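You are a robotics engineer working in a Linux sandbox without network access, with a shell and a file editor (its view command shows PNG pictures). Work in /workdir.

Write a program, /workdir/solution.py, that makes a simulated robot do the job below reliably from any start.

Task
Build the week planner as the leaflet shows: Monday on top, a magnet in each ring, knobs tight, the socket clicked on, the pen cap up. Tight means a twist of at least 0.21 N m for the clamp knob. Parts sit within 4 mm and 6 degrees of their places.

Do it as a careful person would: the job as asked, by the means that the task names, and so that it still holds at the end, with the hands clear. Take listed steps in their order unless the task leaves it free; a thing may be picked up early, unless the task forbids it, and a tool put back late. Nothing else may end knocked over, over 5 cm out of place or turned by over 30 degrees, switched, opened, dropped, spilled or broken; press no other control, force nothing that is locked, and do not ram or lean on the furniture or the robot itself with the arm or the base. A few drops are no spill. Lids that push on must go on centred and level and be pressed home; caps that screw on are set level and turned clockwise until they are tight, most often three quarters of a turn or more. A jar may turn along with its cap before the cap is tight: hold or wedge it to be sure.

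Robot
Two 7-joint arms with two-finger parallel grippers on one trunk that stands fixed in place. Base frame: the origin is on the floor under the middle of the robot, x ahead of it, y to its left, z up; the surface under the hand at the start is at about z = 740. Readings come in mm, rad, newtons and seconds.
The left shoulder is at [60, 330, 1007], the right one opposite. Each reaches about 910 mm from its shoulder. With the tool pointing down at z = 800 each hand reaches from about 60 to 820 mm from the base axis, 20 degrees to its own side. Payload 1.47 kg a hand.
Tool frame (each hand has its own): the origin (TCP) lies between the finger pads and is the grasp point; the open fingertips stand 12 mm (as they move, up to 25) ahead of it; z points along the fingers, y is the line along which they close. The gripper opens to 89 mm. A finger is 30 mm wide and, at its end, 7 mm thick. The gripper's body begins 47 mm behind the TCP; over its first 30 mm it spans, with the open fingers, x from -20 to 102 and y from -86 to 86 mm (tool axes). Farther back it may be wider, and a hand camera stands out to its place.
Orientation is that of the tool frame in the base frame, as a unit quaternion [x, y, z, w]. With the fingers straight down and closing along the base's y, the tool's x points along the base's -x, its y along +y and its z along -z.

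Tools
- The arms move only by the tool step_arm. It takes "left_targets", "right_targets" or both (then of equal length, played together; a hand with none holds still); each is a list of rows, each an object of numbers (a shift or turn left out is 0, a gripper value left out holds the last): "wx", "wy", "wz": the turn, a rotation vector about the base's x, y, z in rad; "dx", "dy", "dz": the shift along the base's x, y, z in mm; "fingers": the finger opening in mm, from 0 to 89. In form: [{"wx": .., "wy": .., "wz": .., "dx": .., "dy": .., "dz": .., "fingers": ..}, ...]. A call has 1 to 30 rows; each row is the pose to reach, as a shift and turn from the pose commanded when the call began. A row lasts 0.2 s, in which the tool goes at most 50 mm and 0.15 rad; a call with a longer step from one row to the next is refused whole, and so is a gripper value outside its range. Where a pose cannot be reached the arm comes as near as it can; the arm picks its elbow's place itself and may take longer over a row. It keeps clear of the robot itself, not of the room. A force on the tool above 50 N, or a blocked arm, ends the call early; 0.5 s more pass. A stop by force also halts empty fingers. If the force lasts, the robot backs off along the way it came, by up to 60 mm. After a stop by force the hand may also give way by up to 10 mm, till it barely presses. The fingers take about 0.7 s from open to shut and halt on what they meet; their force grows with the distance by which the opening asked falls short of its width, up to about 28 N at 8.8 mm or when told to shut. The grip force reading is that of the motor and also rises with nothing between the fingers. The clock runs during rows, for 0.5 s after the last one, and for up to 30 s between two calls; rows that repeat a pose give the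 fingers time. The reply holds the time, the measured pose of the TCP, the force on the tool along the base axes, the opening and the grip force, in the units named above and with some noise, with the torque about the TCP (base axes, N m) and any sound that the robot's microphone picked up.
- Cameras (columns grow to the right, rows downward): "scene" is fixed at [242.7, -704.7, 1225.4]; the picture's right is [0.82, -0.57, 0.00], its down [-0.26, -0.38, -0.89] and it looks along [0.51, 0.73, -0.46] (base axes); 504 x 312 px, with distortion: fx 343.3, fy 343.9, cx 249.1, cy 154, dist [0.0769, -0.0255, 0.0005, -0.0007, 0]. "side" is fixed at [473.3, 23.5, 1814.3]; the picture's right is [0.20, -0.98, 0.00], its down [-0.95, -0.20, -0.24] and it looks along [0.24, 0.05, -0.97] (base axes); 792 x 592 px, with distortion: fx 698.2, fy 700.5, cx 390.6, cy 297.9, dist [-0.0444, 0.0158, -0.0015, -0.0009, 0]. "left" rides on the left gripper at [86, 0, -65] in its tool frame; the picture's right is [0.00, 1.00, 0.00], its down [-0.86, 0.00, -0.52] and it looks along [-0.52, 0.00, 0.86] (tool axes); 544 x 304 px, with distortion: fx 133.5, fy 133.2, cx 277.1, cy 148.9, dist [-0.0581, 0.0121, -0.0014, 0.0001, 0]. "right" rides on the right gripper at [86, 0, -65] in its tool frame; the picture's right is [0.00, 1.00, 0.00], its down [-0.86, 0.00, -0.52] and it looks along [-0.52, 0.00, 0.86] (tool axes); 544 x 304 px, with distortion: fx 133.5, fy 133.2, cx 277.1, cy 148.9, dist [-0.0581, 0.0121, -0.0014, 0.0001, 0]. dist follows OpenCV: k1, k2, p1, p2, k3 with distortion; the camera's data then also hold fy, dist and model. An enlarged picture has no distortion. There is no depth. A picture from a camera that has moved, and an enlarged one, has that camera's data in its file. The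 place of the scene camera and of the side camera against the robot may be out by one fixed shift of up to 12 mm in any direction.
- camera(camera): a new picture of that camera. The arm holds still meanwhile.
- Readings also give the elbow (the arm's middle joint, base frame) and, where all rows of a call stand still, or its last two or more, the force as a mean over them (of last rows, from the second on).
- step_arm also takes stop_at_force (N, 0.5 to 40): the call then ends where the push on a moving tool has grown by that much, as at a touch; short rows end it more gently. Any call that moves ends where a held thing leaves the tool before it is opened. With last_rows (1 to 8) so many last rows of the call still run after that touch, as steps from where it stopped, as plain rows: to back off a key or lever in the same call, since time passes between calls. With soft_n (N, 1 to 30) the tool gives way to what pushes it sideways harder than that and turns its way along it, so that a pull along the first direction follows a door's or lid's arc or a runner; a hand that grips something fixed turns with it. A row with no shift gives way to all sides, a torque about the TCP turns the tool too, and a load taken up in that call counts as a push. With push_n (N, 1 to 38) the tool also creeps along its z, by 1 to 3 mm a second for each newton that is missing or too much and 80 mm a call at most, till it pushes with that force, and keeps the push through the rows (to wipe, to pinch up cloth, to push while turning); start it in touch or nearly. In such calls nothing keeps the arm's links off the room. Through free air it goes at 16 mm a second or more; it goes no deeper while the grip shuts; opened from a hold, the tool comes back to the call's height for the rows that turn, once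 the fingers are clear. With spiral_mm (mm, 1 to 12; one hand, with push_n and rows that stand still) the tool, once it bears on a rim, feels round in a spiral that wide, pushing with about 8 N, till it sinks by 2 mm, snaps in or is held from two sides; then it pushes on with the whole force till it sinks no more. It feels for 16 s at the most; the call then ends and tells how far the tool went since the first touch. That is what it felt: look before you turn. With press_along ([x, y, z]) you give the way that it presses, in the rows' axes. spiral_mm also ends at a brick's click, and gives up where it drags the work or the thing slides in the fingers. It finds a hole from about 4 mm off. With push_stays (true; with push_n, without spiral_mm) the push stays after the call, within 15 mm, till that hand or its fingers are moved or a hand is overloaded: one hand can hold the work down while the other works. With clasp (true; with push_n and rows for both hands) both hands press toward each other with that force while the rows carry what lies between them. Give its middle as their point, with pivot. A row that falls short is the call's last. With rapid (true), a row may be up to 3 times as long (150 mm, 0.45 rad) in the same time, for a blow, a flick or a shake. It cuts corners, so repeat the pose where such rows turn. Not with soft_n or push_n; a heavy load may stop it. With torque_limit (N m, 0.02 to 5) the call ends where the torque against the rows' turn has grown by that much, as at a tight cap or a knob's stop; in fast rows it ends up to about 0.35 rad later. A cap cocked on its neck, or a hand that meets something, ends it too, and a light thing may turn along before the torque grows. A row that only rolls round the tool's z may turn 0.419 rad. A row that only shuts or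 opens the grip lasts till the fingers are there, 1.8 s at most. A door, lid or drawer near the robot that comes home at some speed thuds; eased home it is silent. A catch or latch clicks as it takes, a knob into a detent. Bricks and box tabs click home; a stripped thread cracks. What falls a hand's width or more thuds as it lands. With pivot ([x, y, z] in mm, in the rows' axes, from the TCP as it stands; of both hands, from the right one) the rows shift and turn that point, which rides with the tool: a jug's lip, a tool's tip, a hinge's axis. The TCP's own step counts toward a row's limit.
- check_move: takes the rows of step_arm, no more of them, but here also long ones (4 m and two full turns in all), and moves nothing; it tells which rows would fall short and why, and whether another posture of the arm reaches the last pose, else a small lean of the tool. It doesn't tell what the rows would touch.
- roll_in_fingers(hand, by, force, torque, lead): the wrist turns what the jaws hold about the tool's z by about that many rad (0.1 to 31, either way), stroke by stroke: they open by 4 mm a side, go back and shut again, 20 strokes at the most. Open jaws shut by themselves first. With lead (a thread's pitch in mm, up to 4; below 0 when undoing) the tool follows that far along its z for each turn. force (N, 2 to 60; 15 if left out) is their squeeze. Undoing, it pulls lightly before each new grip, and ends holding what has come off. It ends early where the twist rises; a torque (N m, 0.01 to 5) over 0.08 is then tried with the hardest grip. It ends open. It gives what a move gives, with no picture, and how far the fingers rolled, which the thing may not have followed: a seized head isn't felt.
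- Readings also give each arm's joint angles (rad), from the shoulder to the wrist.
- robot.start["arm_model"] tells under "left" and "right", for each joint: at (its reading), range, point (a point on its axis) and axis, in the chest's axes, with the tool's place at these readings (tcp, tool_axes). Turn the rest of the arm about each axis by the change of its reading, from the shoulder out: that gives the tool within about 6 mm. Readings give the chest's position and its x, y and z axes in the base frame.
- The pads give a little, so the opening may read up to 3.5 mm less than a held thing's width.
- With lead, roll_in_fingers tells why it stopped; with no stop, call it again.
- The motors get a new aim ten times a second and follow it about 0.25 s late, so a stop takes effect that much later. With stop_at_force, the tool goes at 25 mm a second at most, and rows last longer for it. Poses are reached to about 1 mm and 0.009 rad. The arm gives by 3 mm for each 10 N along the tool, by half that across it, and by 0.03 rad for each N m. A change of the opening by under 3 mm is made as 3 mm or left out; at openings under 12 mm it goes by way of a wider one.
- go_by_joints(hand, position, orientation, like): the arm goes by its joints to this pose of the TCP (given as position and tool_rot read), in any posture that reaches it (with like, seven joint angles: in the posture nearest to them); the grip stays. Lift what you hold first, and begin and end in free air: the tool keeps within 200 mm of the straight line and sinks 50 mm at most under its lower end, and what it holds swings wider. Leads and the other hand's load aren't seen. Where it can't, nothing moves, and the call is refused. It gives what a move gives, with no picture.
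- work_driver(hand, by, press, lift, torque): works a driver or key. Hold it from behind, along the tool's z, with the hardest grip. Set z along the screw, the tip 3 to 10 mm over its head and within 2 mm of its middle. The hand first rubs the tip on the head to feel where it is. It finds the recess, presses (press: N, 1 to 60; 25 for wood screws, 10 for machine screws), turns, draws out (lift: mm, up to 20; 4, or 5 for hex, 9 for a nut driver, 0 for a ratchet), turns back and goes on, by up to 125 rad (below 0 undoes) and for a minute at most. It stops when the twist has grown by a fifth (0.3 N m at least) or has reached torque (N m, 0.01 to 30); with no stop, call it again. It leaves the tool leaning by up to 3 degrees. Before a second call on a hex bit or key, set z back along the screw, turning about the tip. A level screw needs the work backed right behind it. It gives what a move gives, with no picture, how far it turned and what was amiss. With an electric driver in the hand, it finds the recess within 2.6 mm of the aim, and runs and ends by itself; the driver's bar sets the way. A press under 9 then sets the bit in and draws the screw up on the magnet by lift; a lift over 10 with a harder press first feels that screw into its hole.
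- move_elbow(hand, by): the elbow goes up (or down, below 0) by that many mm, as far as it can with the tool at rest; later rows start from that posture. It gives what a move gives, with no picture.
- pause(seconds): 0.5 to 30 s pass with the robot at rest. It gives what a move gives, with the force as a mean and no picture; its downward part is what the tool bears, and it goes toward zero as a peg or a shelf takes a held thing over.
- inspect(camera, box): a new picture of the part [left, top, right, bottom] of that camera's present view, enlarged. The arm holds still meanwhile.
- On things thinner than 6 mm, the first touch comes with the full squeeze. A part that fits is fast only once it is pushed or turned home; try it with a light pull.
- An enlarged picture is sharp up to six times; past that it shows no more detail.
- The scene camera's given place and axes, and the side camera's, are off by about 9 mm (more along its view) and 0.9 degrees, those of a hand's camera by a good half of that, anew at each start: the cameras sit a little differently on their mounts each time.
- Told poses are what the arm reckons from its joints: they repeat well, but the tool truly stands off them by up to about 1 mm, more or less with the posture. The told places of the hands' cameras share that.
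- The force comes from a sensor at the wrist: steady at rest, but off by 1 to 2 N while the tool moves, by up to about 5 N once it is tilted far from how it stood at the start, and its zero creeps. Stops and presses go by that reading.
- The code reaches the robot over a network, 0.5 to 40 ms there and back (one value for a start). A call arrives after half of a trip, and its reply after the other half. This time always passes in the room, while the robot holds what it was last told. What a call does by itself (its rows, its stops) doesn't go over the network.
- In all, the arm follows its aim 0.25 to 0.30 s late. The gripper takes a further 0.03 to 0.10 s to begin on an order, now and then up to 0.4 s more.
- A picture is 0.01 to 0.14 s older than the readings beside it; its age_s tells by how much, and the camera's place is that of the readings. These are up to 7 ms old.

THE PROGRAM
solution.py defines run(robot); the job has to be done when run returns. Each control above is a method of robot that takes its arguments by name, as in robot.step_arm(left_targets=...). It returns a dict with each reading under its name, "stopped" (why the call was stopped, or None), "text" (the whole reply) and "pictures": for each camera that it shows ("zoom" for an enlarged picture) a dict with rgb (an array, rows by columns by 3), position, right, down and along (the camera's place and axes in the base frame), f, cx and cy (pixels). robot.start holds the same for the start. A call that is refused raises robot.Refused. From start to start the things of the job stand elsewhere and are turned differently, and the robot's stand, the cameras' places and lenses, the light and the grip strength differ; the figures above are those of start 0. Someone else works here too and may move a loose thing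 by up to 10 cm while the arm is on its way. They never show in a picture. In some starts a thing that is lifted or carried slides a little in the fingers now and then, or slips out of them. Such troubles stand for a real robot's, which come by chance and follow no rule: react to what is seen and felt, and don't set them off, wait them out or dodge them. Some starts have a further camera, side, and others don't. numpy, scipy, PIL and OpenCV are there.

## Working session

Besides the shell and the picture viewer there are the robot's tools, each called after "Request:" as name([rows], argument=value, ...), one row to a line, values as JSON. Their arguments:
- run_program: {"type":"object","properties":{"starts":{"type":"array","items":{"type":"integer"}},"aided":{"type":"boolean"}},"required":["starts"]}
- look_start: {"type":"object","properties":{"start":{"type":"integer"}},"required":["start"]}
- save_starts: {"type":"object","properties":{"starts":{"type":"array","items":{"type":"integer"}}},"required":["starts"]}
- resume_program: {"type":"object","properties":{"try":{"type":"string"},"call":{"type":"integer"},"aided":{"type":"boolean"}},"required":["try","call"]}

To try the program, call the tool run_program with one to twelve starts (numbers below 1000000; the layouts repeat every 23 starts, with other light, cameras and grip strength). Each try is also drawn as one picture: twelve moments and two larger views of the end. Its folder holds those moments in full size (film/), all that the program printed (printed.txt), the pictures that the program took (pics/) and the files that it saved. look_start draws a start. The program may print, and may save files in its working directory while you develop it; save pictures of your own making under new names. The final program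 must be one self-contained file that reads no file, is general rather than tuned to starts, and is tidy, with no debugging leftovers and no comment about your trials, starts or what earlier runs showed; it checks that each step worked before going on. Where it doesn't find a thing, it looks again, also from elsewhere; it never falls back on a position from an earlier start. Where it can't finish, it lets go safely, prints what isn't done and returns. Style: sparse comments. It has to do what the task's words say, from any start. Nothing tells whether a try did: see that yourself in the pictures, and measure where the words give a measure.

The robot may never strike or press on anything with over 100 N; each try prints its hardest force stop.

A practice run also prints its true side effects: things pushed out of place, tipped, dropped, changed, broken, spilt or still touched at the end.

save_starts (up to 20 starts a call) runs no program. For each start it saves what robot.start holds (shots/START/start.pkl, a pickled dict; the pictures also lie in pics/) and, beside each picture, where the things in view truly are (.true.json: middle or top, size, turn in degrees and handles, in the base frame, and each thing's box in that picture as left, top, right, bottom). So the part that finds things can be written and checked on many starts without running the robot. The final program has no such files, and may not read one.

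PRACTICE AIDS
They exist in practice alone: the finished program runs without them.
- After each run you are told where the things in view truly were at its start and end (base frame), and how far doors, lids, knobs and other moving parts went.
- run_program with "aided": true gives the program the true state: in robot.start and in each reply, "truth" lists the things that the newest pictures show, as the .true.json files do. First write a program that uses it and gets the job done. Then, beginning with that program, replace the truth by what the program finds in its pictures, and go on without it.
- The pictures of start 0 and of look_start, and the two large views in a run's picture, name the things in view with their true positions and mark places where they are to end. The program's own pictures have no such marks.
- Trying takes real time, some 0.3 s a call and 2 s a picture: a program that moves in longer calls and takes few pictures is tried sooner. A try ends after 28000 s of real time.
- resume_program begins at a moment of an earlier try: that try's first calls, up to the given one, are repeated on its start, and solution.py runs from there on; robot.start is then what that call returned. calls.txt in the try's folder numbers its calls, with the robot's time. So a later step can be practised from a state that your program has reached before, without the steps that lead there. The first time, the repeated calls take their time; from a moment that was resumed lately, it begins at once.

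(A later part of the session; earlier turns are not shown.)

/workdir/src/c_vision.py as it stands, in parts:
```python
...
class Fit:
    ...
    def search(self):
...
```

```bash
cd /workdir && sed -n 200,216p src/d_kit.py; head -3 runs/083_start8005/calls.txt | cut -c1-200; python3 - <<'E'
import re
L=open('runs/083_start8005/calls.txt').read().splitlines()
n=0
for l in L:
    m=re.search(r'(\d+\.?\d*) ?s',l)
    if m and 890<float(m.group(1))<1110:
        print(l[:60],end=' | '); n+=1
print(n)
E
ls runs/083_start8005/pics | grep png | tr '\n' ' ' | cut -c1-300; cat show.py
```

```text
def rail_kind():
    shape = Shape(3).box((-135, 135), (-10.9, 10.9), (0.3, 19.6))
    for x, (z, normal) in itertools.product((-STUD_X, STUD_X), ((0.3, -Z), (19.6, Z))):
        shape.loop(circle(6.1, z, (x, 0), 16), normal)
    kind = Kind(shape, 'navy', [Z], rolls=4, symmetry=2)
    for side in (-1, 1):
        kind.mark((-70, 70), (11 * side,) * 2, (6, 14), side * Y, 'print')
        kind.mark((-70, 70), (-4, 4), (10 + 10 * side,) * 2, side * Z, 'print', 0)
    points = [(x, 0, 10) for x in (-60, -30, 0, 30, 60)]
    return kind.pinch(Y, 22, points, -Z, 45, (6, 1, -4)).pinch(Z, 20, points, Y, 180, (7,), 1.5)


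def knob_kind():
    shape = Shape(1.5).cone((14.2, 15), (0, 0.8), rims=(True, False)).cone((15, 15), (0.8, 13.2), rims=(False, False))
    shape.cone((15, 14.2), (13.2, 14), rims=(False, True)).loop(circle(5.1, 14), Z).loop(circle(5.1, 0), -Z)
1 3.3 s go_by_joints
2 5.8 s go_by_joints
3 6.6 s step_arm
690 890.6 s step_arm | 691 891.4 s step_arm | 692 892.1 s step_arm | 693 892.9 s step_arm | 694 894.0 s step_arm | 695 895.2 s step_arm | 696 895.9 s step_arm | 697 896.7 s step_arm | 698 897.4 s step_arm | 699 898.2 s step_arm | 700 899.0 s step_arm | 701 900.5 s step_arm | 702 901.2 s step_arm | 703 902.0 s step_arm | 704 904.0 s step_arm | 705 905.4 s step_arm | 706 905.4 s inspect | 707 908.0 s go_by_joints | 708 909.4 s go_by_joints | 709 910.8 s go_by_joints | 710 911.6 s step_arm | 711 912.9 s go_by_joints | 712 915.8 s go_by_joints | 713 917.8 s go_by_joints | 714 919.0 s step_arm | 715 919.0 s inspect | 716 920.3 s step_arm | 717 922.3 s step_arm | 718 923.4 s step_arm | 719 923.5 s inspect | 720 924.6 s step_arm | 721 924.7 s inspect | 722 927.8 s step_arm | 723 929.5 s go_by_joints | 724 930.9 s step_arm | 725 930.9 s inspect | 726 930.9 s inspect | 727 933.5 s go_by_joints | 728 934.9 s step_arm | 729 934.9 s inspect | 730 934.9 s inspect | 731 937.5 s go_by_joints | 732 938.3 s step_arm | 733 938.3 s inspect | 734 938.3 s inspect | 735 942.8 s go_by_joints | 736 945.7 s go_by_joints | 737 946.4 s step_arm | 738 946.5 s inspect | 739 948.6 s go_by_joints | 740 951.4 s go_by_joints | 741 952.2 s step_arm | 742 952.2 s inspect | 743 953.8 s go_by_joints | 744 955.2 s go_by_joints | 745 956.7 s go_by_joints | 746 957.5 s step_arm | 747 957.5 s inspect | 748 972.4 s go_by_joints | 749 974.3 s go_by_joints | 750 976.1 s go_by_joints | 751 977.3 s step_arm | 752 977.3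 s inspect | 753 978.4 s step_arm | 754 980.3 s step_arm | 755 981.7 s step_arm | 756 981.7 s inspect | 757 982.9 s step_arm | 758 982.9 s inspect | 759 990.1 s step_arm | 760 991.1 s go_by_joints | 761 992.7 s step_arm | 762 993.5 s go_by_joints | 763 994.2 s step_arm | 764 994.2 s inspect | 765 997.3 s go_by_joints | 766 998.5 s step_arm | 767 998.5 s inspect | 768 999.8 s step_arm | 769 1001.9 s step_arm | 770 1003.3 s step_arm | 771 1003.3 s inspect | 772 1004.5 s step_arm | 773 1005.8 s step_arm | 774 1008.3 s go_by_joints | 775 1010.0 s go_by_joints | 776 1011.6 s step_arm | 777 1011.6 s inspect | 778 1015.4 s step_arm | 779 1016.4 s go_by_joints | 780 1017.2 s step_arm | 781 1017.2 s inspect | 782 1019.5 s go_by_joints | 783 1021.0 s go_by_joints | 784 1022.6 s go_by_joints | 785 1023.7 s step_arm | 786 1023.8 s inspect | 787 1025.0 s step_arm | 788 1025.7 s step_arm | 789 1028.1 s step_arm | 790 1028.8 s step_arm | 791 1029.6 s step_arm | 792 1030.3 s step_arm | 793 1031.1 s step_arm | 794 1031.8 s step_arm | 795 1032.6 s step_arm | 796 1033.3 s step_arm | 797 1034.1 s step_arm | 798 1034.8 s step_arm | 799 1035.6 s step_arm | 800 1036.8 s step_arm | 801 1037.9 s step_arm | 802 1038.7 s step_arm | 803 1039.4 s step_arm | 804 1040.2 s step_arm | 805 1040.9 s step_arm | 806 1041.7 s step_arm | 807 1042.6 s step_arm | 808 1043.3 s step_arm | 809 1044.1 s step_arm | 810 1045.9 s step_arm | 811 1047.0 s step_arm | 812 1047.1 s inspect | 813 1049.3 s go_by_joints | 814 1052.0 s go_by_joints | 815 1053.5 s step_arm | 816 1054.7 s go_by_joints | 817 1056.9 s go_by_joints | 818 1059.1 s go_by_joints | 819 1060.1 s go_by_joints | 820 1061.2 s step_arm | 821 1061.2 s inspect | 822 1062.2 s step_arm | 823 1064.4 s step_arm | 824 1065.5 s step_arm | 825 1065.5 s inspect | 826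 1066.5 s step_arm | 827 1066.6 s inspect | 828 1071.5 s step_arm | 829 1072.6 s go_by_joints | 830 1073.3 s step_arm | 831 1074.1 s go_by_joints | 832 1074.9 s step_arm | 833 1074.9 s inspect | 834 1077.3 s go_by_joints | 835 1078.6 s go_by_joints | 836 1080.4 s go_by_joints | 837 1081.6 s step_arm | 838 1081.7 s inspect | 839 1081.8 s inspect | 840 1082.8 s step_arm | 841 1083.5 s step_arm | 842 1085.1 s step_arm | 843 1085.8 s step_arm | 844 1086.6 s step_arm | 845 1087.3 s step_arm | 846 1088.1 s step_arm | 847 1088.8 s step_arm | 848 1089.6 s step_arm | 849 1090.3 s step_arm | 850 1091.1 s step_arm | 851 1091.8 s step_arm | 852 1092.6 s step_arm | 853 1093.4 s step_arm | 854 1094.6 s go_by_joints | 855 1096.8 s go_by_joints | 856 1099.0 s go_by_joints | 857 1100.5 s step_arm | 858 1102.3 s step_arm | 859 1102.3 s inspect | 860 1103.1 s step_arm | 171
000_left.png 000_right.png 000_scene.png 000_side.png 006_zoom.png 008_zoom.png 011_zoom.png 012_zoom.png 018_zoom.png 020_zoom.png 022_zoom.png 023_zoom.png 027_zoom.png 028_zoom.png 031_zoom.png 032_zoom.png 036_zoom.png 037_zoom.png 044_zoom.png 049_zoom.png 051_zoom.png 056_zoom.png 062_zoom.png
from t10 import *
import os, glob, copy
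def show(run,cols,w,idx,plain=False):
    if run.lstrip('-').isdigit(): run=os.path.basename(sorted(glob.glob('/workdir/runs/*'))[int(run)])
    V=views(run); K=kinds(); ims=[]
    for i in idx:
        v=V[i]; last={}
        for name,g,T,s,a in v.p['fits']: last[name]=T
        items=[] if plain else [(K[n].shape,T) for n,T in last.items() if n in K]
        v.pose=v.p.get('pose2',v.pose)
        im=overlay(v,items=items,s=2)
        cv2.putText(im,str(i),(5,40),0,1.4,(0,255,255),3); ims.append(im)
    mont(ims,cols,'/workdir/tmp/m.png',w)
if __name__=='__main__':
    show(sys.argv[1],int(sys.argv[2]),int(sys.argv[3]),[int(a) for a in sys.argv[4:] if a!='p'],'p' in sys.argv)
```

```bash
cd /workdir && python3 - <<'E'
import cv2, numpy as np, glob, os
d='runs/083_start8005/pics/'
ims=[]
for n in (706,715,719,721,725,726,729,730,733,734,738,742,747,752,756,758,764,767,771,777):
    f=glob.glob(d+'%03d_zoom.png'%n)
    if not f: continue
    im=cv2.imread(f[0]); im=cv2.resize(im,(480,270),interpolation=cv2.INTER_AREA)
    im=np.clip(im*1.4,0,255).astype(np.uint8)
    cv2.putText(im,str(n),(5,25),0,0.8,(0,255,255),2); ims.append(im)
while len(ims)%4: ims.append(ims[0]*0)
cv2.imwrite('tmp/m.png',np.vstack([np.hstack(ims[i:i+4]) for i in range(0,len(ims),4)]))
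E
grep -n "def best_lookalike" -B45 -A40 src/*.py | cut -d- -f3- | cut -c1-125 | head -130
```

```text
            outside = np.hypot(x, y) - width if disc else np.maximum(np.abs(u) - length, np.abs(v) - width)
            inner, rim = outside < 0, (outside > 1.5) & (outside < 7)
            kernel = (inner / inner.sum() - 0.7 * rim / rim.sum()).astype(np.float32)
            match = cv2.filter2D(tone, -1, kernel, borderType=cv2.BORDER_CONSTANT)
            yaws[match > best], best = yaw, np.maximum(best, match)
        found = []
        while len(found) < count and best.max() > 0.22:
            i, j = np.unravel_index(best.argmax(), best.shape)
            found.append((best[i, j], kind.resting(up, *self.where((j + column, i + row)), yaws[i, j])))
            cv2.ellipse(best, (int(j), int(i)), (int(width / 2 + 4), int(length / 2)),
                        -float(yaws[i, j]), 0, 360, 0, -1)
        return found


class Sighting:
    """A part's pose as fitted to the views, and how well they bear it out."""

    def __init__(self, kind, guess, views, sigma, axes=np.eye(3), pivot=None):
        self.kind, self.views, self.frame = kind, views, (axes, pivot)
        self.mirrors = kind.finish == 'shiny' and placed(guess, kind.shape.middle)[2] > TABLE + 53
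        colour = None if self.mirrors or kind.finish == 'two-tone' else kind.colour
        self.fit = Fit([(kind.shape, view) for view in views], guess, sigma, colour, axes, pivot)
        self.pose, self.quality, self.mismatch, self.marks = self.fit.pose, self.fit.score, 0.3, 0
        if not self.mirrors:
            self.quality *= min(1.0, 0.25 + 1.25 * kind.fill(self.pose, views))
            self.mismatch, self.marks = kind.mismatch(self.pose, views)

    def or_slid(self, sigma):
        """Tries a long part shifted along its length to where its colour ends."""
        pose = self.kind.slid(self.pose, self.views[0]) if self.kind.slender and not self.mirrors else self.pose
        other = Sighting(self.kind, pose, self.views, sigma, *self.frame) if gap(pose, self.pose)[0] > 3 else self
        return other if other.quality > self.quality + 0.1 else self

    def or_sunk(self, sigma):
        """Tries a poorly fitting shiny part, whose colour tells nothing, lower in the fingers and upside down."""
        changes = [frame(-drop * self.kind.long) for drop in range(7, 57, 7)] + self.kind.lookalikes[1::2]
        others = [Sighting(self.kind, self.pose @ change, self.views, sigma, *self.frame)
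                  for change in changes if self.mirrors and self.quality < 0.6]
        other = max(others, key=lambda sighting: sighting.quality ** 2 * sighting.fit.count, default=self)
        return other if other.quality > max(self.quality + 0.12, 0.58) else self

    @property
    def merit(self):
        return self.quality - 0.6 * self.mismatch

src/f_survey.py:127:    def best_lookalike(self, sigma, bias=0.04):
        """Tries the part turned over and round; the present pose stays unless another is clearly better."""
        others = [Sighting(self.kind, self.pose @ flip, self.views, sigma) for flip in self.kind.lookalikes[1:]]
        return max([self] + others, key=lambda sighting: sighting.merit + bias * (sighting is self))


def fallen_sighting(kind, guess, views, edge, random, supported):
    """The best sighting of a part that lies anyhow near the guess; of equals, one that lies level."""
    def best(guesses, sigma):
        for _ in range(2):
            found = max((Sighting(kind, T, views, sigma) for T in guesses), key=lambda s: s.quality - 0.3 * s.mirrors)
            guesses = [found.pose @ frame(shift * kind.long) for shift in (range(-80, 81, 8) if kind.slender else [0])]
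        return found

    level, wide = (3, 3, 1, 0.3, 0.3, 3), (3, 3, 3, 4, 4, 4)
    poses = [guess] + [kind.outlined(guess @ flip, views, edge, random) for flip in kind.lookalikes[:2] * 2]
    poses += [T @ kind.lookalikes[1] for T in poses if kind.round]
    lying, leaning = best([supported(kind, kind.settled(T)) for T in poses], level), best(poses, wide)
    lead = 0.06 if kind.slender else 0.12
    return (leaning if leaning.quality > lying.quality + lead else lying).best_lookalike(np.divide(level, 2))
```

View /workdir/tmp/m.png

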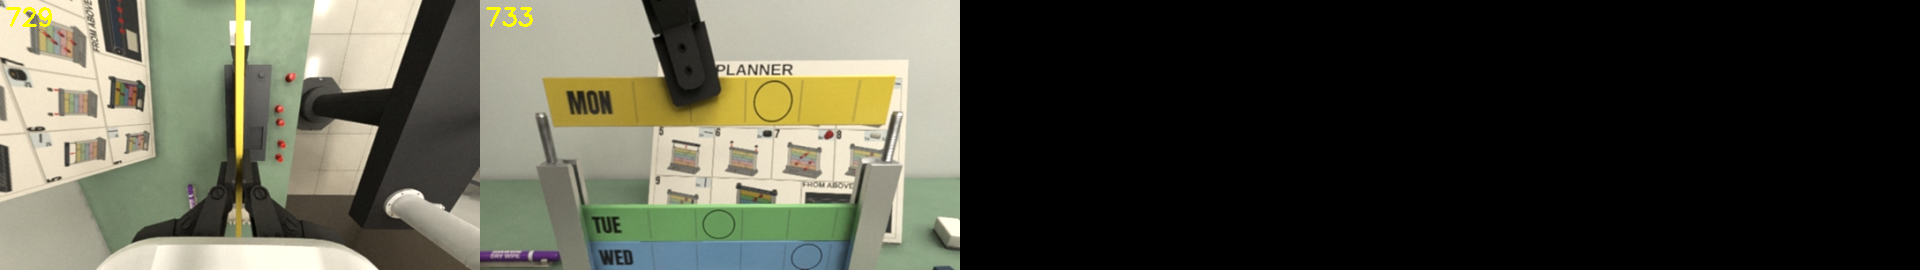

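```bash
cd /workdir && cat > bycall.py <<'E'
import cv2, numpy as np, glob, os, sys
def files(run):
    d='/workdir/runs/'+run
    calls=[int(l.split()[0]) for l in open(d+'/calls.txt') if 'inspect' in l]
    pics=sorted(glob.glob(d+'/pics/*_zoom.png'),key=lambda f:int(os.path.basename(f).split('_')[0]))
    return dict(zip(calls,pics))
if __name__=='__main__':
    F=files(sys.argv[1]); ims=[]
    for n,f in F.items():
        if int(sys.argv[2])<=n<=int(sys.argv[3]):
            im=cv2.resize(cv2.imread(f),(480,270),interpolation=cv2.INTER_AREA)
            im=np.clip(im*1.4,0,255).astype(np.uint8)
            cv2.putText(im,str(n),(5,25),0,0.8,(0,255,255),2); ims.append(im)
    while len(ims)%4: ims.append(ims[0]*0)
    cv2.imwrite('tmp/m.png',np.vstack([np.hstack(ims[i:i+4]) for i in range(0,len(ims),4)]))
E
python3 bycall.py 083_start8005 706 777; sed -n 20,150p src/d_kit.py
```

```text
    def fits(self, opening):
        return opening > max(self.width - 4.5, 2)


class Kind:
    """What a sort of part looks like, how it can lie on the table and how it can be held."""

    def __init__(self, shape, colour, ups, round_=False, rolls=2, symmetry=1, finish='plain', cradle=0.0):
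        self.shape, self.colour, self.round, self.finish = shape.done(), colour, round_, finish
        self.holds, self.marks, self.ups, self.cradle = [], [], [unit(np.array(up, float)) for up in ups], cradle
        self.long = long = Z if round_ else np.eye(3)[np.argmax(shape.high - shape.low)]
        self.slender = (shape.high - shape.low) @ long > 5 * np.median(shape.high - shape.low)
        across = X if long[2] else Z
        self.lookalikes = [turned(np.eye(4), about(across, flip) @ about(long, roll), shape.middle)
                           for roll in np.arange(0, 360, 360 / rolls) for flip in (0, 180)]
        self.spins = [frame(R=about(Z, angle)) for angle in np.arange(0, 360, 360 / (24 if round_ else symmetry))]
        cloud = np.random.default_rng(0).uniform(shape.low, shape.high, (400, 3))
        self.inner = cloud[np.any([(cloud @ n.T < d - 1).all(1) for n, d in shape.solids], 0)][:80]

    def pinch(self, axis, width, points, toward, spread, depths, cost=0.0, leans=(), corner=0):
        """Adds holds that close along the axis, the fingers pointing within spread degrees of toward.

        With corner, the part is held that far off the middle of the pads, so that slanting fingers clear the table.
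        """
        opened = gripper_boxes(min(width + 7, 89))
        for angle, sign, (k, depth) in itertools.product(range(-spread, min(spread + 1, 180), 15), (1, -1),
                                                         enumerate(depths)):
            z = about(axis, angle) @ toward
            R = np.c_[np.cross(sign * axis, z), sign * axis, z]
            for point, aside in itertools.product(np.array(points, float), {corner, -corner}):
                tool = frame(point + R @ (aside, 0, depth - fingertip(width)), R)
                if opened.at(tool).clearance(self.shape.boxes) > 0.4:
                    askew = abs((angle + 45) % 90 - 45) / 90
                    lever = np.linalg.norm(point - self.shape.middle) / 70
                    leaning = [turned(tool, about(self.long, s * lean), point) for lean in leans for s in (1, -1)]
                    self.holds.append(Hold(tool, width, cost + 0.5 * k + askew + lever ** 2, leaning))
        return self

    def mark(self, x, y, z, normal, look, expected=1.0):
        """Adds a patch that tells lookalike poses apart: a colour, print, a deep hole or a darker stretch."""
        points = np.random.default_rng(0).uniform(*np.transpose([x, y, z]), (60, 3))
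        self.marks.append((points[points[:, 0].argsort()], normal, look, expected))
        return self

    def resting(self, up, x=0.0, y=0.0, yaw=0.0):
        """The pose on the table with this side up and, at yaw 0, the longest side along x."""
        along = np.eye(3)[np.argmax((self.shape.high - self.shape.low) * (np.abs(up) < 0.5))]
        side = unit(np.cross(up, Z if self.round and abs(up[2]) < 0.5 else along))
        R = about(Z, yaw) @ np.array([np.cross(side, up), side, up])
        middle = R @ self.shape.middle
        return frame((x - middle[0], y - middle[1], TABLE - np.min(self.shape.corners @ up)), R)

    def settled(self, T):
        """The nearest pose in which the part lies on the bare table."""
        side, step = (self.ups[-1], 15) if self.round else (Y, 90)
        up = T[:3, :3] @ max([Z, -Z] + [about(Z, angle) @ side for angle in range(0, 360, step)], key=T[2, :3].dot)
        T = turned(T, Rotation.align_vectors([Z], [up])[0].as_matrix(), placed(T, self.shape.middle))
        return shifted(T, (TABLE - placed(T, self.shape.corners)[:, 2].min()) * Z)

    def outlined(self, T, views, edge, random):
        """A pose near T at which the part covers as much of its colour in the views, and as little else, as may be."""
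        cloud, centre, R = self.inner - self.shape.middle, placed(T, self.shape.middle), T[:3, :3]
        cloud = np.vstack([cloud, random.choice(self.shape.points, 50) - self.shape.middle])
        worths = [(view.tone(self.colour) - 0.55) * view.clear_at(centre[2], edge) for view in views]
        reach = (np.r_[12 + 40 * self.long, 0.15 + self.long] if np.ptp(cloud @ self.long) > 100
                 else np.repeat([14, 1.2], 3))
        best = np.zeros((1, 6))
        for scale in np.geomspace(1, 0.02, 12):
            moves = np.vstack([best, random.choice(best, 500) + random.normal(size=(500, 6)) * reach * scale])
            turns = Rotation.from_rotvec(-moves[:, 3:]).as_matrix()
            points = (cloud @ turns + moves[:, None, :3]) @ R.T + centre
            cover = 0
            for view, worth in zip(views, worths):
                pixels = view.project(points)
                spread = (pixels - pixels.mean(1, keepdims=True)) / view.f
                area = np.sqrt(np.linalg.det(spread.transpose(0, 2, 1) @ spread))
                cover = cover + area * np.mean(sample(worth, pixels) * view.inside(pixels), 1)
            best = moves[np.argsort(np.maximum(TABLE - 3 - points[..., 2].min(1), 0) - cover)[:25]]
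        return turned(shifted(T, R @ best[0, :3]), turn(R @ best[0, 3:]), centre + R @ best[0, :3])

    def mismatch(self, T, views):
        """How badly the marks in sight agree with this pose, and how many of them are in sight."""
        errors = []
        for (patch, normal, look, expected), view in itertools.product(self.marks, views):
            points = placed(T, patch)
            sight = unit(view.eye - points[0])
            if normal is None:
                points = points + self.round * self.shape.high[0] * unit(sight - T[:3, 2] * (sight @ T[:3, 2]))
            seen = view.sees(points)
            if look in ('grey', 'stud'):
                rays = points - view.eye
                seen &= view.eye[0] + rays[:, 0] / rays[:, 2] * (TABLE - view.eye[2]) > TABLE_EDGE + 3
            if look == 'stud':
                seen &= ~hidden(patch, placed(inverse(T), view.eye), self.shape.solids[:1], 6)
            facing = normal is None or sight @ T[:3, :3] @ normal > (0.85 if look == 'deep' else 0.45)
            if facing and seen.mean() > 0.7:
                light, above = (view.values(view.image, points[seen] + rise * T[:3, 2]).sum(1) for rise in (0, 6))
                if look == 'print':
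                    value = np.clip((np.abs(np.diff(light)).mean() / (light.mean() + 20) - 0.04) / 0.08, 0, 1)
                elif look == 'darker':
                    value = np.mean(light < 0.75 * above)
                elif look == 'deep':
                    rim = view.values(view.image, points.mean(0) + circle(11, 0) @ T[:3, :3].T).sum(1)
                    value = np.mean(light < 0.46 * np.median(rim))
                elif look == 'stud':
                    value = np.clip(view.values(view.tone('grey'), points[seen]).mean() / 0.15 - 0.3, 0, 1)
                else:
                    value = view.values(view.tone(look), points[seen]).mean()
                errors.append(abs(value - expected))
        return np.mean(errors) if errors else 0.3, len(errors)

    def slid(self, T, view):
        """The pose, shifted along a long part's length, at which its colour ends where the part does."""
        low, high = np.sort(self.shape.hulls[0] @ self.long)[[0, -1]]
        section = self.inner - np.outer(self.inner @ self.long, self.long)
        depth = np.outer(np.linspace(0, 14, len(section)), self.long)
        within = np.vstack([section + low * self.long + depth, section + high * self.long - depth])
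        beyond = np.vstack([section + low * self.long - depth, section + high * self.long + depth])

        def contrast(shift):
            pose = T @ frame(shift * self.long)
            bare = beyond[~hidden(beyond, placed(inverse(pose), view.eye), self.shape.solids[:1], 0)]
            tones = [(view.values(view.tone(self.colour), p) - 0.5) @ view.sees(p) if len(p) else 0
                     for p in (placed(pose, within), placed(pose, bare))]
            return tones[0] - tones[1] - 0.15 * abs(shift) - 12 * (shift != 0)

        return T @ frame(max(range(-100, 101, 2), key=contrast) * self.long)

    def fill(self, T, views):
        """The share of the part's outline that has its colour."""
```

View /workdir/tmp/m.png

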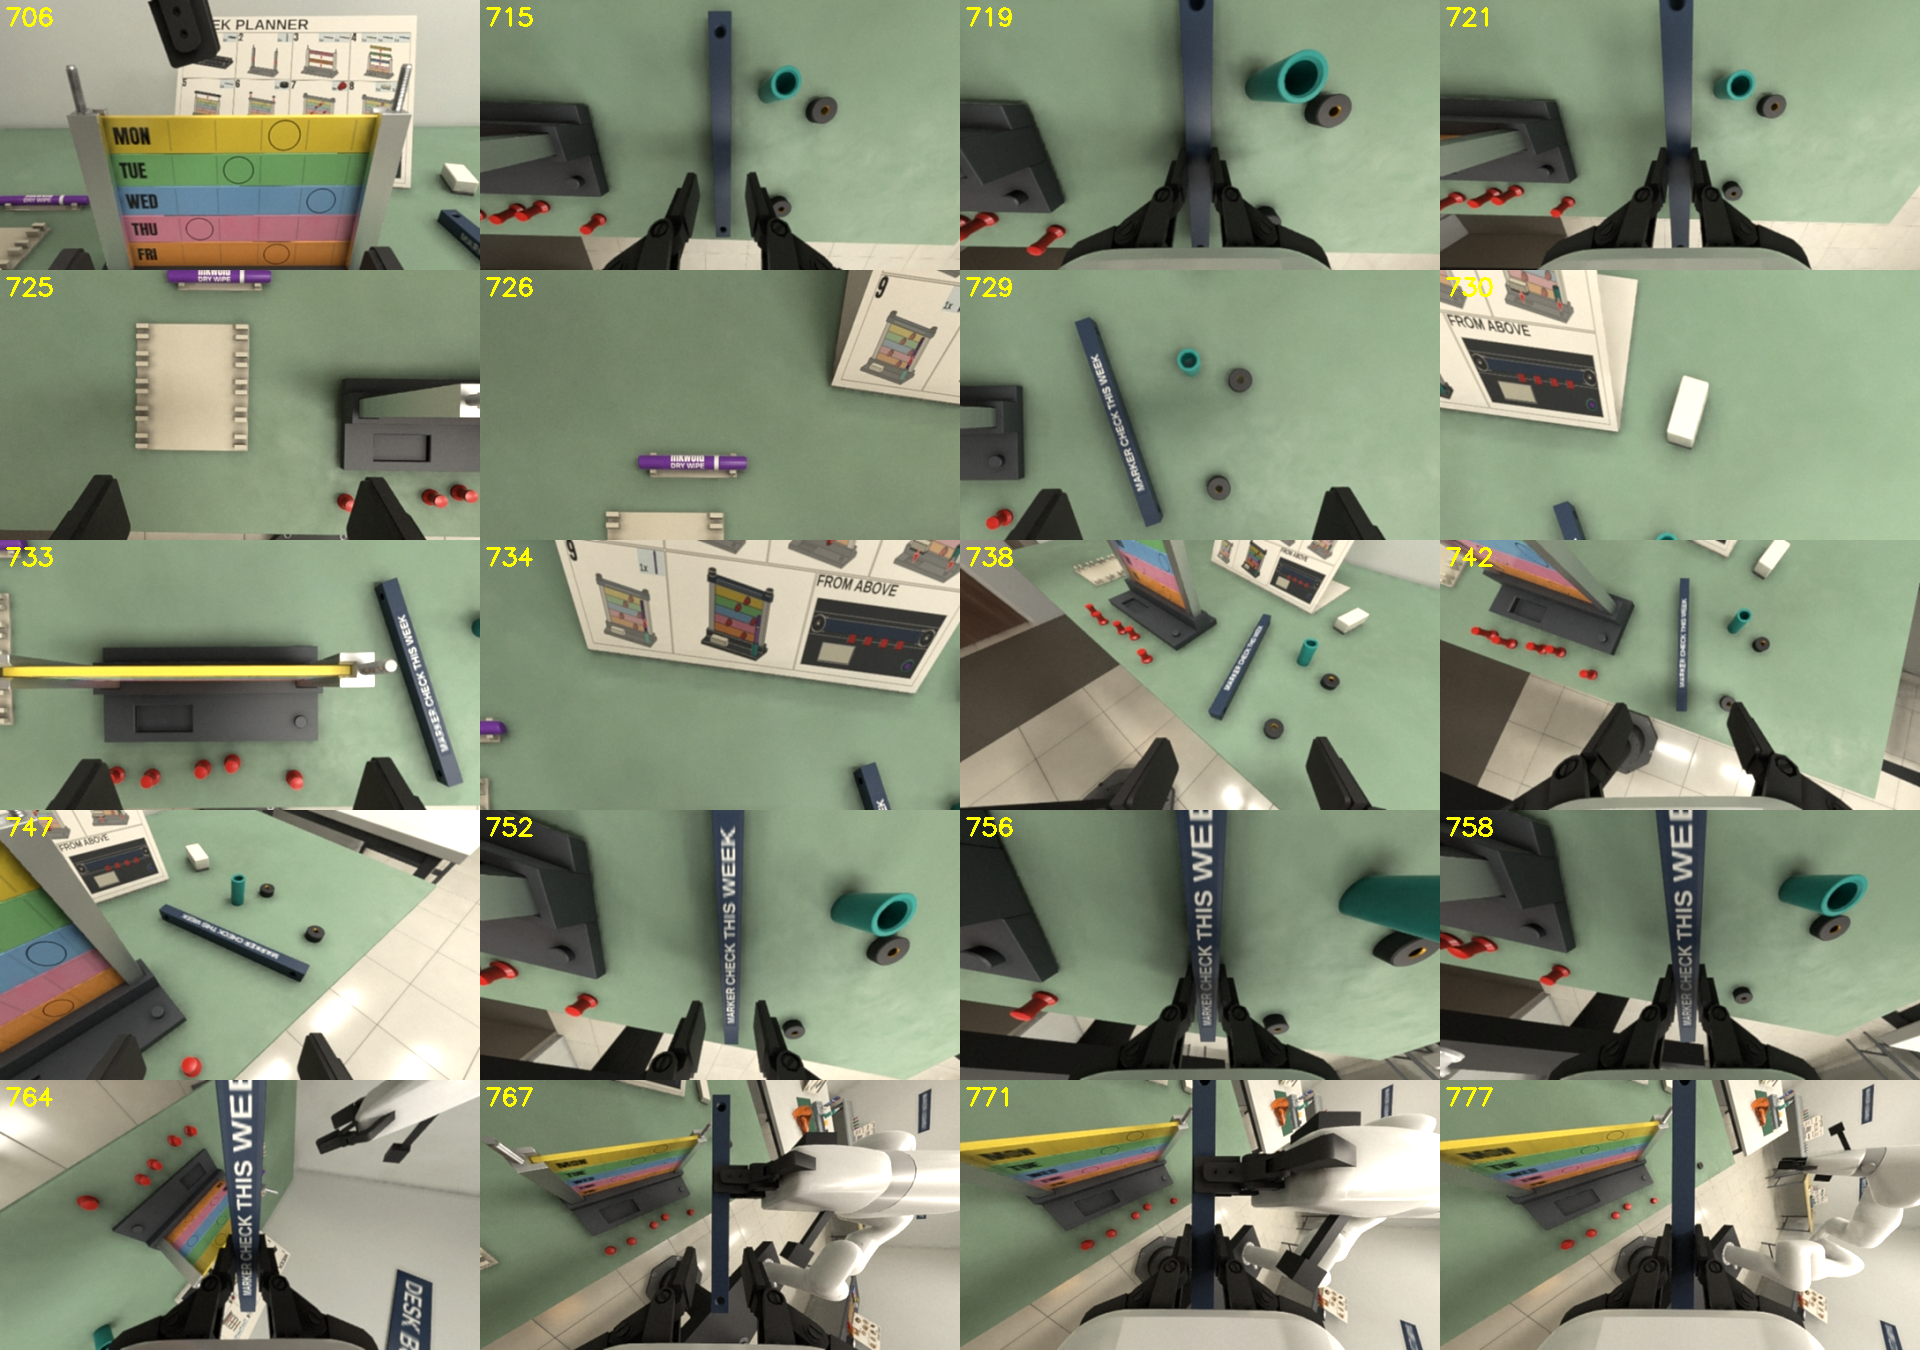

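```bash
cd /workdir && sed -n 14,135p src/h_handling.py; grep -n "lookalike" src/*.py | cut -c1-150
```

```text
def grown(part, T, margin):
    low, high = part.shape.low - margin, part.shape.high + margin
    return placed(T, list(itertools.product(*zip(low, high))))


def places_near(part):
    return [np.clip(part.centre[:2], (600, -450), (x, 450)) for x in (680, 600)] + list(RELAY_POINTS)


class Handler:
    """Keeps track of the parts and moves them about."""

    def __init__(self, room):
        self.room, self.edge, self.reserved = room, None, Boxes.join([])
        self.surveys, self.handled, self.tried = 0, None, np.eye(4)

    def calibrate(self):
        for arm in self.room.arms:
            for x, y in ((600, 330), (640, 470), (680, 200)):
                arm.travel(frame((x, y * arm.side, TABLE + 250), tool_axes(0, 30)))
                if arm.calibrate() > 0.6:
                    break
            else:
                raise Trouble(f'the {arm.hand} camera does not show its fingers clearly')
            view = arm.picture()
            ground = np.array([(x, y, TABLE) for x in range(520, 860, 8) for y in range(-560, 560, 8)])
            arm.white = np.median(view.values(view.image, ground[view.sees(ground)]), 0) / TABLE_COLOUR

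    def overview(self, stations):
        views = []
        for hand, x, y in stations:
            arm, y = getattr(self.room, hand), y + (0, 0, 50, -50)[self.surveys % 4]
            try:
                self.make_way(arm.other, np.array([x, y, TABLE + 280]))
                arm.travel(frame((x, y, TABLE + 280), tool_axes(0, 30)), opening=89)
            except Trouble:
                continue
            tall = self.room.boxes([part for part in self.room.parts if part.carrier is None])
            for near, far in ((x - 110, x + 220), (x + 190, x + 520)):
                view = arm.picture([(near, y - 290, TABLE), (far, y + 290, TABLE)])
                views.append(view.block(Boxes.join([view.blockers, tall])))
        return views

    def survey(self):
        """Finds the loose parts that are not where they were, from further stations if need be."""
        views = self.overview(STATIONS) or self.overview(SPARE_STATIONS)
        if not views:
            raise Trouble('no hand gets a view of the table')
        if self.edge is None:
            chart = Map(views)
            self.edge = chart.table_edge()
            self.room.fixtures.update(leaflet=chart.leaflet(), rack=chart.rack(self.edge))
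        loose = [part for part in self.room.parts if part.carrier is None]
        uppermost = [part for part in loose if part is self.handled or part.pose is None]
        self.find(uppermost, views)
        for view in views:
            view.block(Boxes.join([view.blockers] + [part.boxes for part in uppermost if part.pose is not None]))
        self.find([part for part in loose if part not in uppermost and self.gone(part, views)], views)
        self.surveys += 1

    def find(self, parts, views):
        former = {part: part.pose for part in parts}
        for part in parts:
            part.put(None)
        if parts and not self.identify(former, views):
            self.identify(former, views + self.overview(SPARE_STATIONS))
        for part in parts:
            part.put(former[part] if part.pose is None else part.pose)

    def gone(self, part, views):
        sighting = self.sight(part.kind, part.pose, views)
        return sighting.fit.count > 10 and (sighting.quality < 0.25 or not part.is_at(sighting.pose, 6))

    def identify(self, former, views):
        """Looks for the lost among some parts, given with their former poses; tells whether all were found."""
        parts, chart = list(former), Map(views)
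        ground = np.stack(np.broadcast_arrays(chart.XS[:, None], chart.YS, TABLE + 1), -1)
        behind = self.room.fixtures['leaflet'].distances(ground.reshape(-1, 3)).min(0, initial=99) < 5
        allowed = ~behind.reshape(ground.shape[:2]) & (ground[..., 0] > self.edge) & (np.abs(ground[..., 1]) < 700)
        for kind in dict.fromkeys(part.kind for part in parts if part.pose is None):
            alike = [part for part in self.room.parts if part.kind is kind]
            guesses = [guess for up in kind.ups for guess in chart.guesses(kind, up, allowed, len(alike) + 2)]
            sightings = [(merit, self.sight(kind, self.supported(kind, T), views)) for merit, T in guesses]
            for merit, sighting in sorted(sightings, key=lambda s: -s[0] / 2 - s[1].quality):
                part, least = next((part for part in alike if part.pose is None), None), 0.35 if self.surveys else 0.53
                if part and merit / 2 + sighting.quality > least and self.vacant(kind, sighting.pose):
                    likely = frame(R=about(Z, -90)) if former[part] is None else former[part]
                    pose = min((sighting.pose @ flip for flip in kind.lookalikes), key=lambda T: gap(T, likely)[1])
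                    sigma = (4, 4, 0.3, 0, 0, 2)
                    part.put(Sighting(kind, pose, sighting.views, sigma).or_slid(sigma).best_lookalike(sigma).pose)
                    if self.surveys and (part is self.handled or not part.is_at(likely, 6)):
                        self.examine(part)
        return all(part.pose is not None for part in parts)

    def vacant(self, kind, T):
        """Tells whether a part could be at T; once things have fallen, it may lie on others, or across its like."""
        boxes, long = kind.shape.boxes.at(T), T[:3, :3] @ kind.long
        for other in self.room.parts:
            if other.pose is not None and other.boxes.clearance(boxes) < -5:
                across = kind.slender and other.kind.slender and abs(long @ other.pose[:3, :3] @ other.kind.long) < 0.97
                if not self.surveys or other.kind.colour == kind.colour and not across:
                    return False
        return self.room.fixtures['leaflet'].clearance(boxes) > -8

    def examine(self, part):
        """Measures a part that may have fallen anyhow in three close views, and forgets it if they do not show it."""
        kind, guess, views = part.kind, part.pose, []
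        margin, shade = 80 if kind.slender else 35, 0.9 if kind.colour == 'light' else 0.4
        arm = self.room.left if part.centre[1] > self.room.parts[0].centre[1] else self.room.right
        self.make_way(arm.other, part.centre)
        for line in unit(np.array([(1, 1, -1.3), (1, 0, -3), (1, -1, -1.3)])):
            with contextlib.suppress(Trouble):
                self.watch(arm, placed(guess, kind.inner), 2 * line, [part], dips=(45, 70))
                views.append(self.view_of(arm, part, margin, shade))
        if views:
            sighting = fallen_sighting(kind, guess, views, self.edge + 3, self.room.random, self.supported)
            rest = self.supported(kind, kind.settled(sighting.pose))
            pose = rest if close_to(rest, sighting.pose, 5.5, 2) else sighting.pose
            part.put(None)
            part.put(pose if sighting.quality > 0.3 and self.vacant(kind, pose) else None)
src/d_kit.py:34:        self.lookalikes = [turned(np.eye(4), about(across, flip) @ about(long, roll), shape.middle)
src/d_kit.py:60:        """Adds a patch that tells lookalike poses apart: a colour, print, a deep hole or a darker stretch."""
src/d_kit.py:163:    kind.lookalikes = [np.eye(4), frame(R=about(Z, 180))]
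src/d_kit.py:181:    kind.lookalikes += [flip @ frame((POST_LENGTH - POST_BODY) * Z) for flip in kind.lookalikes[1::2]]
src/d_kit.py:218:    kind.spins = [flip @ spin for flip in kind.lookalikes for spin in kind.spins]
src/f_survey.py:117:        changes = [frame(-drop * self.kind.long) for drop in range(7, 57, 7)] + self.kind.lookalikes[1::2]
src/f_survey.py:127:    def best_lookalike(self, sigma, bias=0.04):
src/f_survey.py:129:        others = [Sighting(self.kind, self.pose @ flip, self.views, sigma) for flip in self.kind.lookalikes[1:]]
src/f_survey.py:142:    poses = [guess] + [kind.outlined(guess @ flip, views, edge, random) for flip in kind.lookalikes[:2] * 2]
src/f_survey.py:143:    poses += [T @ kind.lookalikes[1] for T in poses if kind.round]
src/f_survey.py:146:    return (leaning if leaning.quality > lying.quality + lead else lying).best_lookalike(np.divide(level, 2))
src/h_handling.py:103:                    pose = min((sighting.pose @ flip for flip in kind.lookalikes), key=lambda T: gap(T, likely)[1])
src/h_handling.py:105:                    part.put(Sighting(kind, pose, sighting.views, sigma).or_slid(sigma).best_lookalike(sigma).pose)
src/h_handling.py:180:        best = sighting.best_lookalike(np.array(sigma) / 2, 0.15) if doubtful else sighting
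src/h_handling.py:260:            best = best.best_lookalike(np.array(sigma) / 4, 0.15)
src/h_handling.py:403:                for poses in (spot.poses, [T @ flip for T in spot.poses for flip in kind.lookalikes]):
src/i_job.py:348:                socket.regrip(socket.pose @ socket.kind.lookalikes[1])
```

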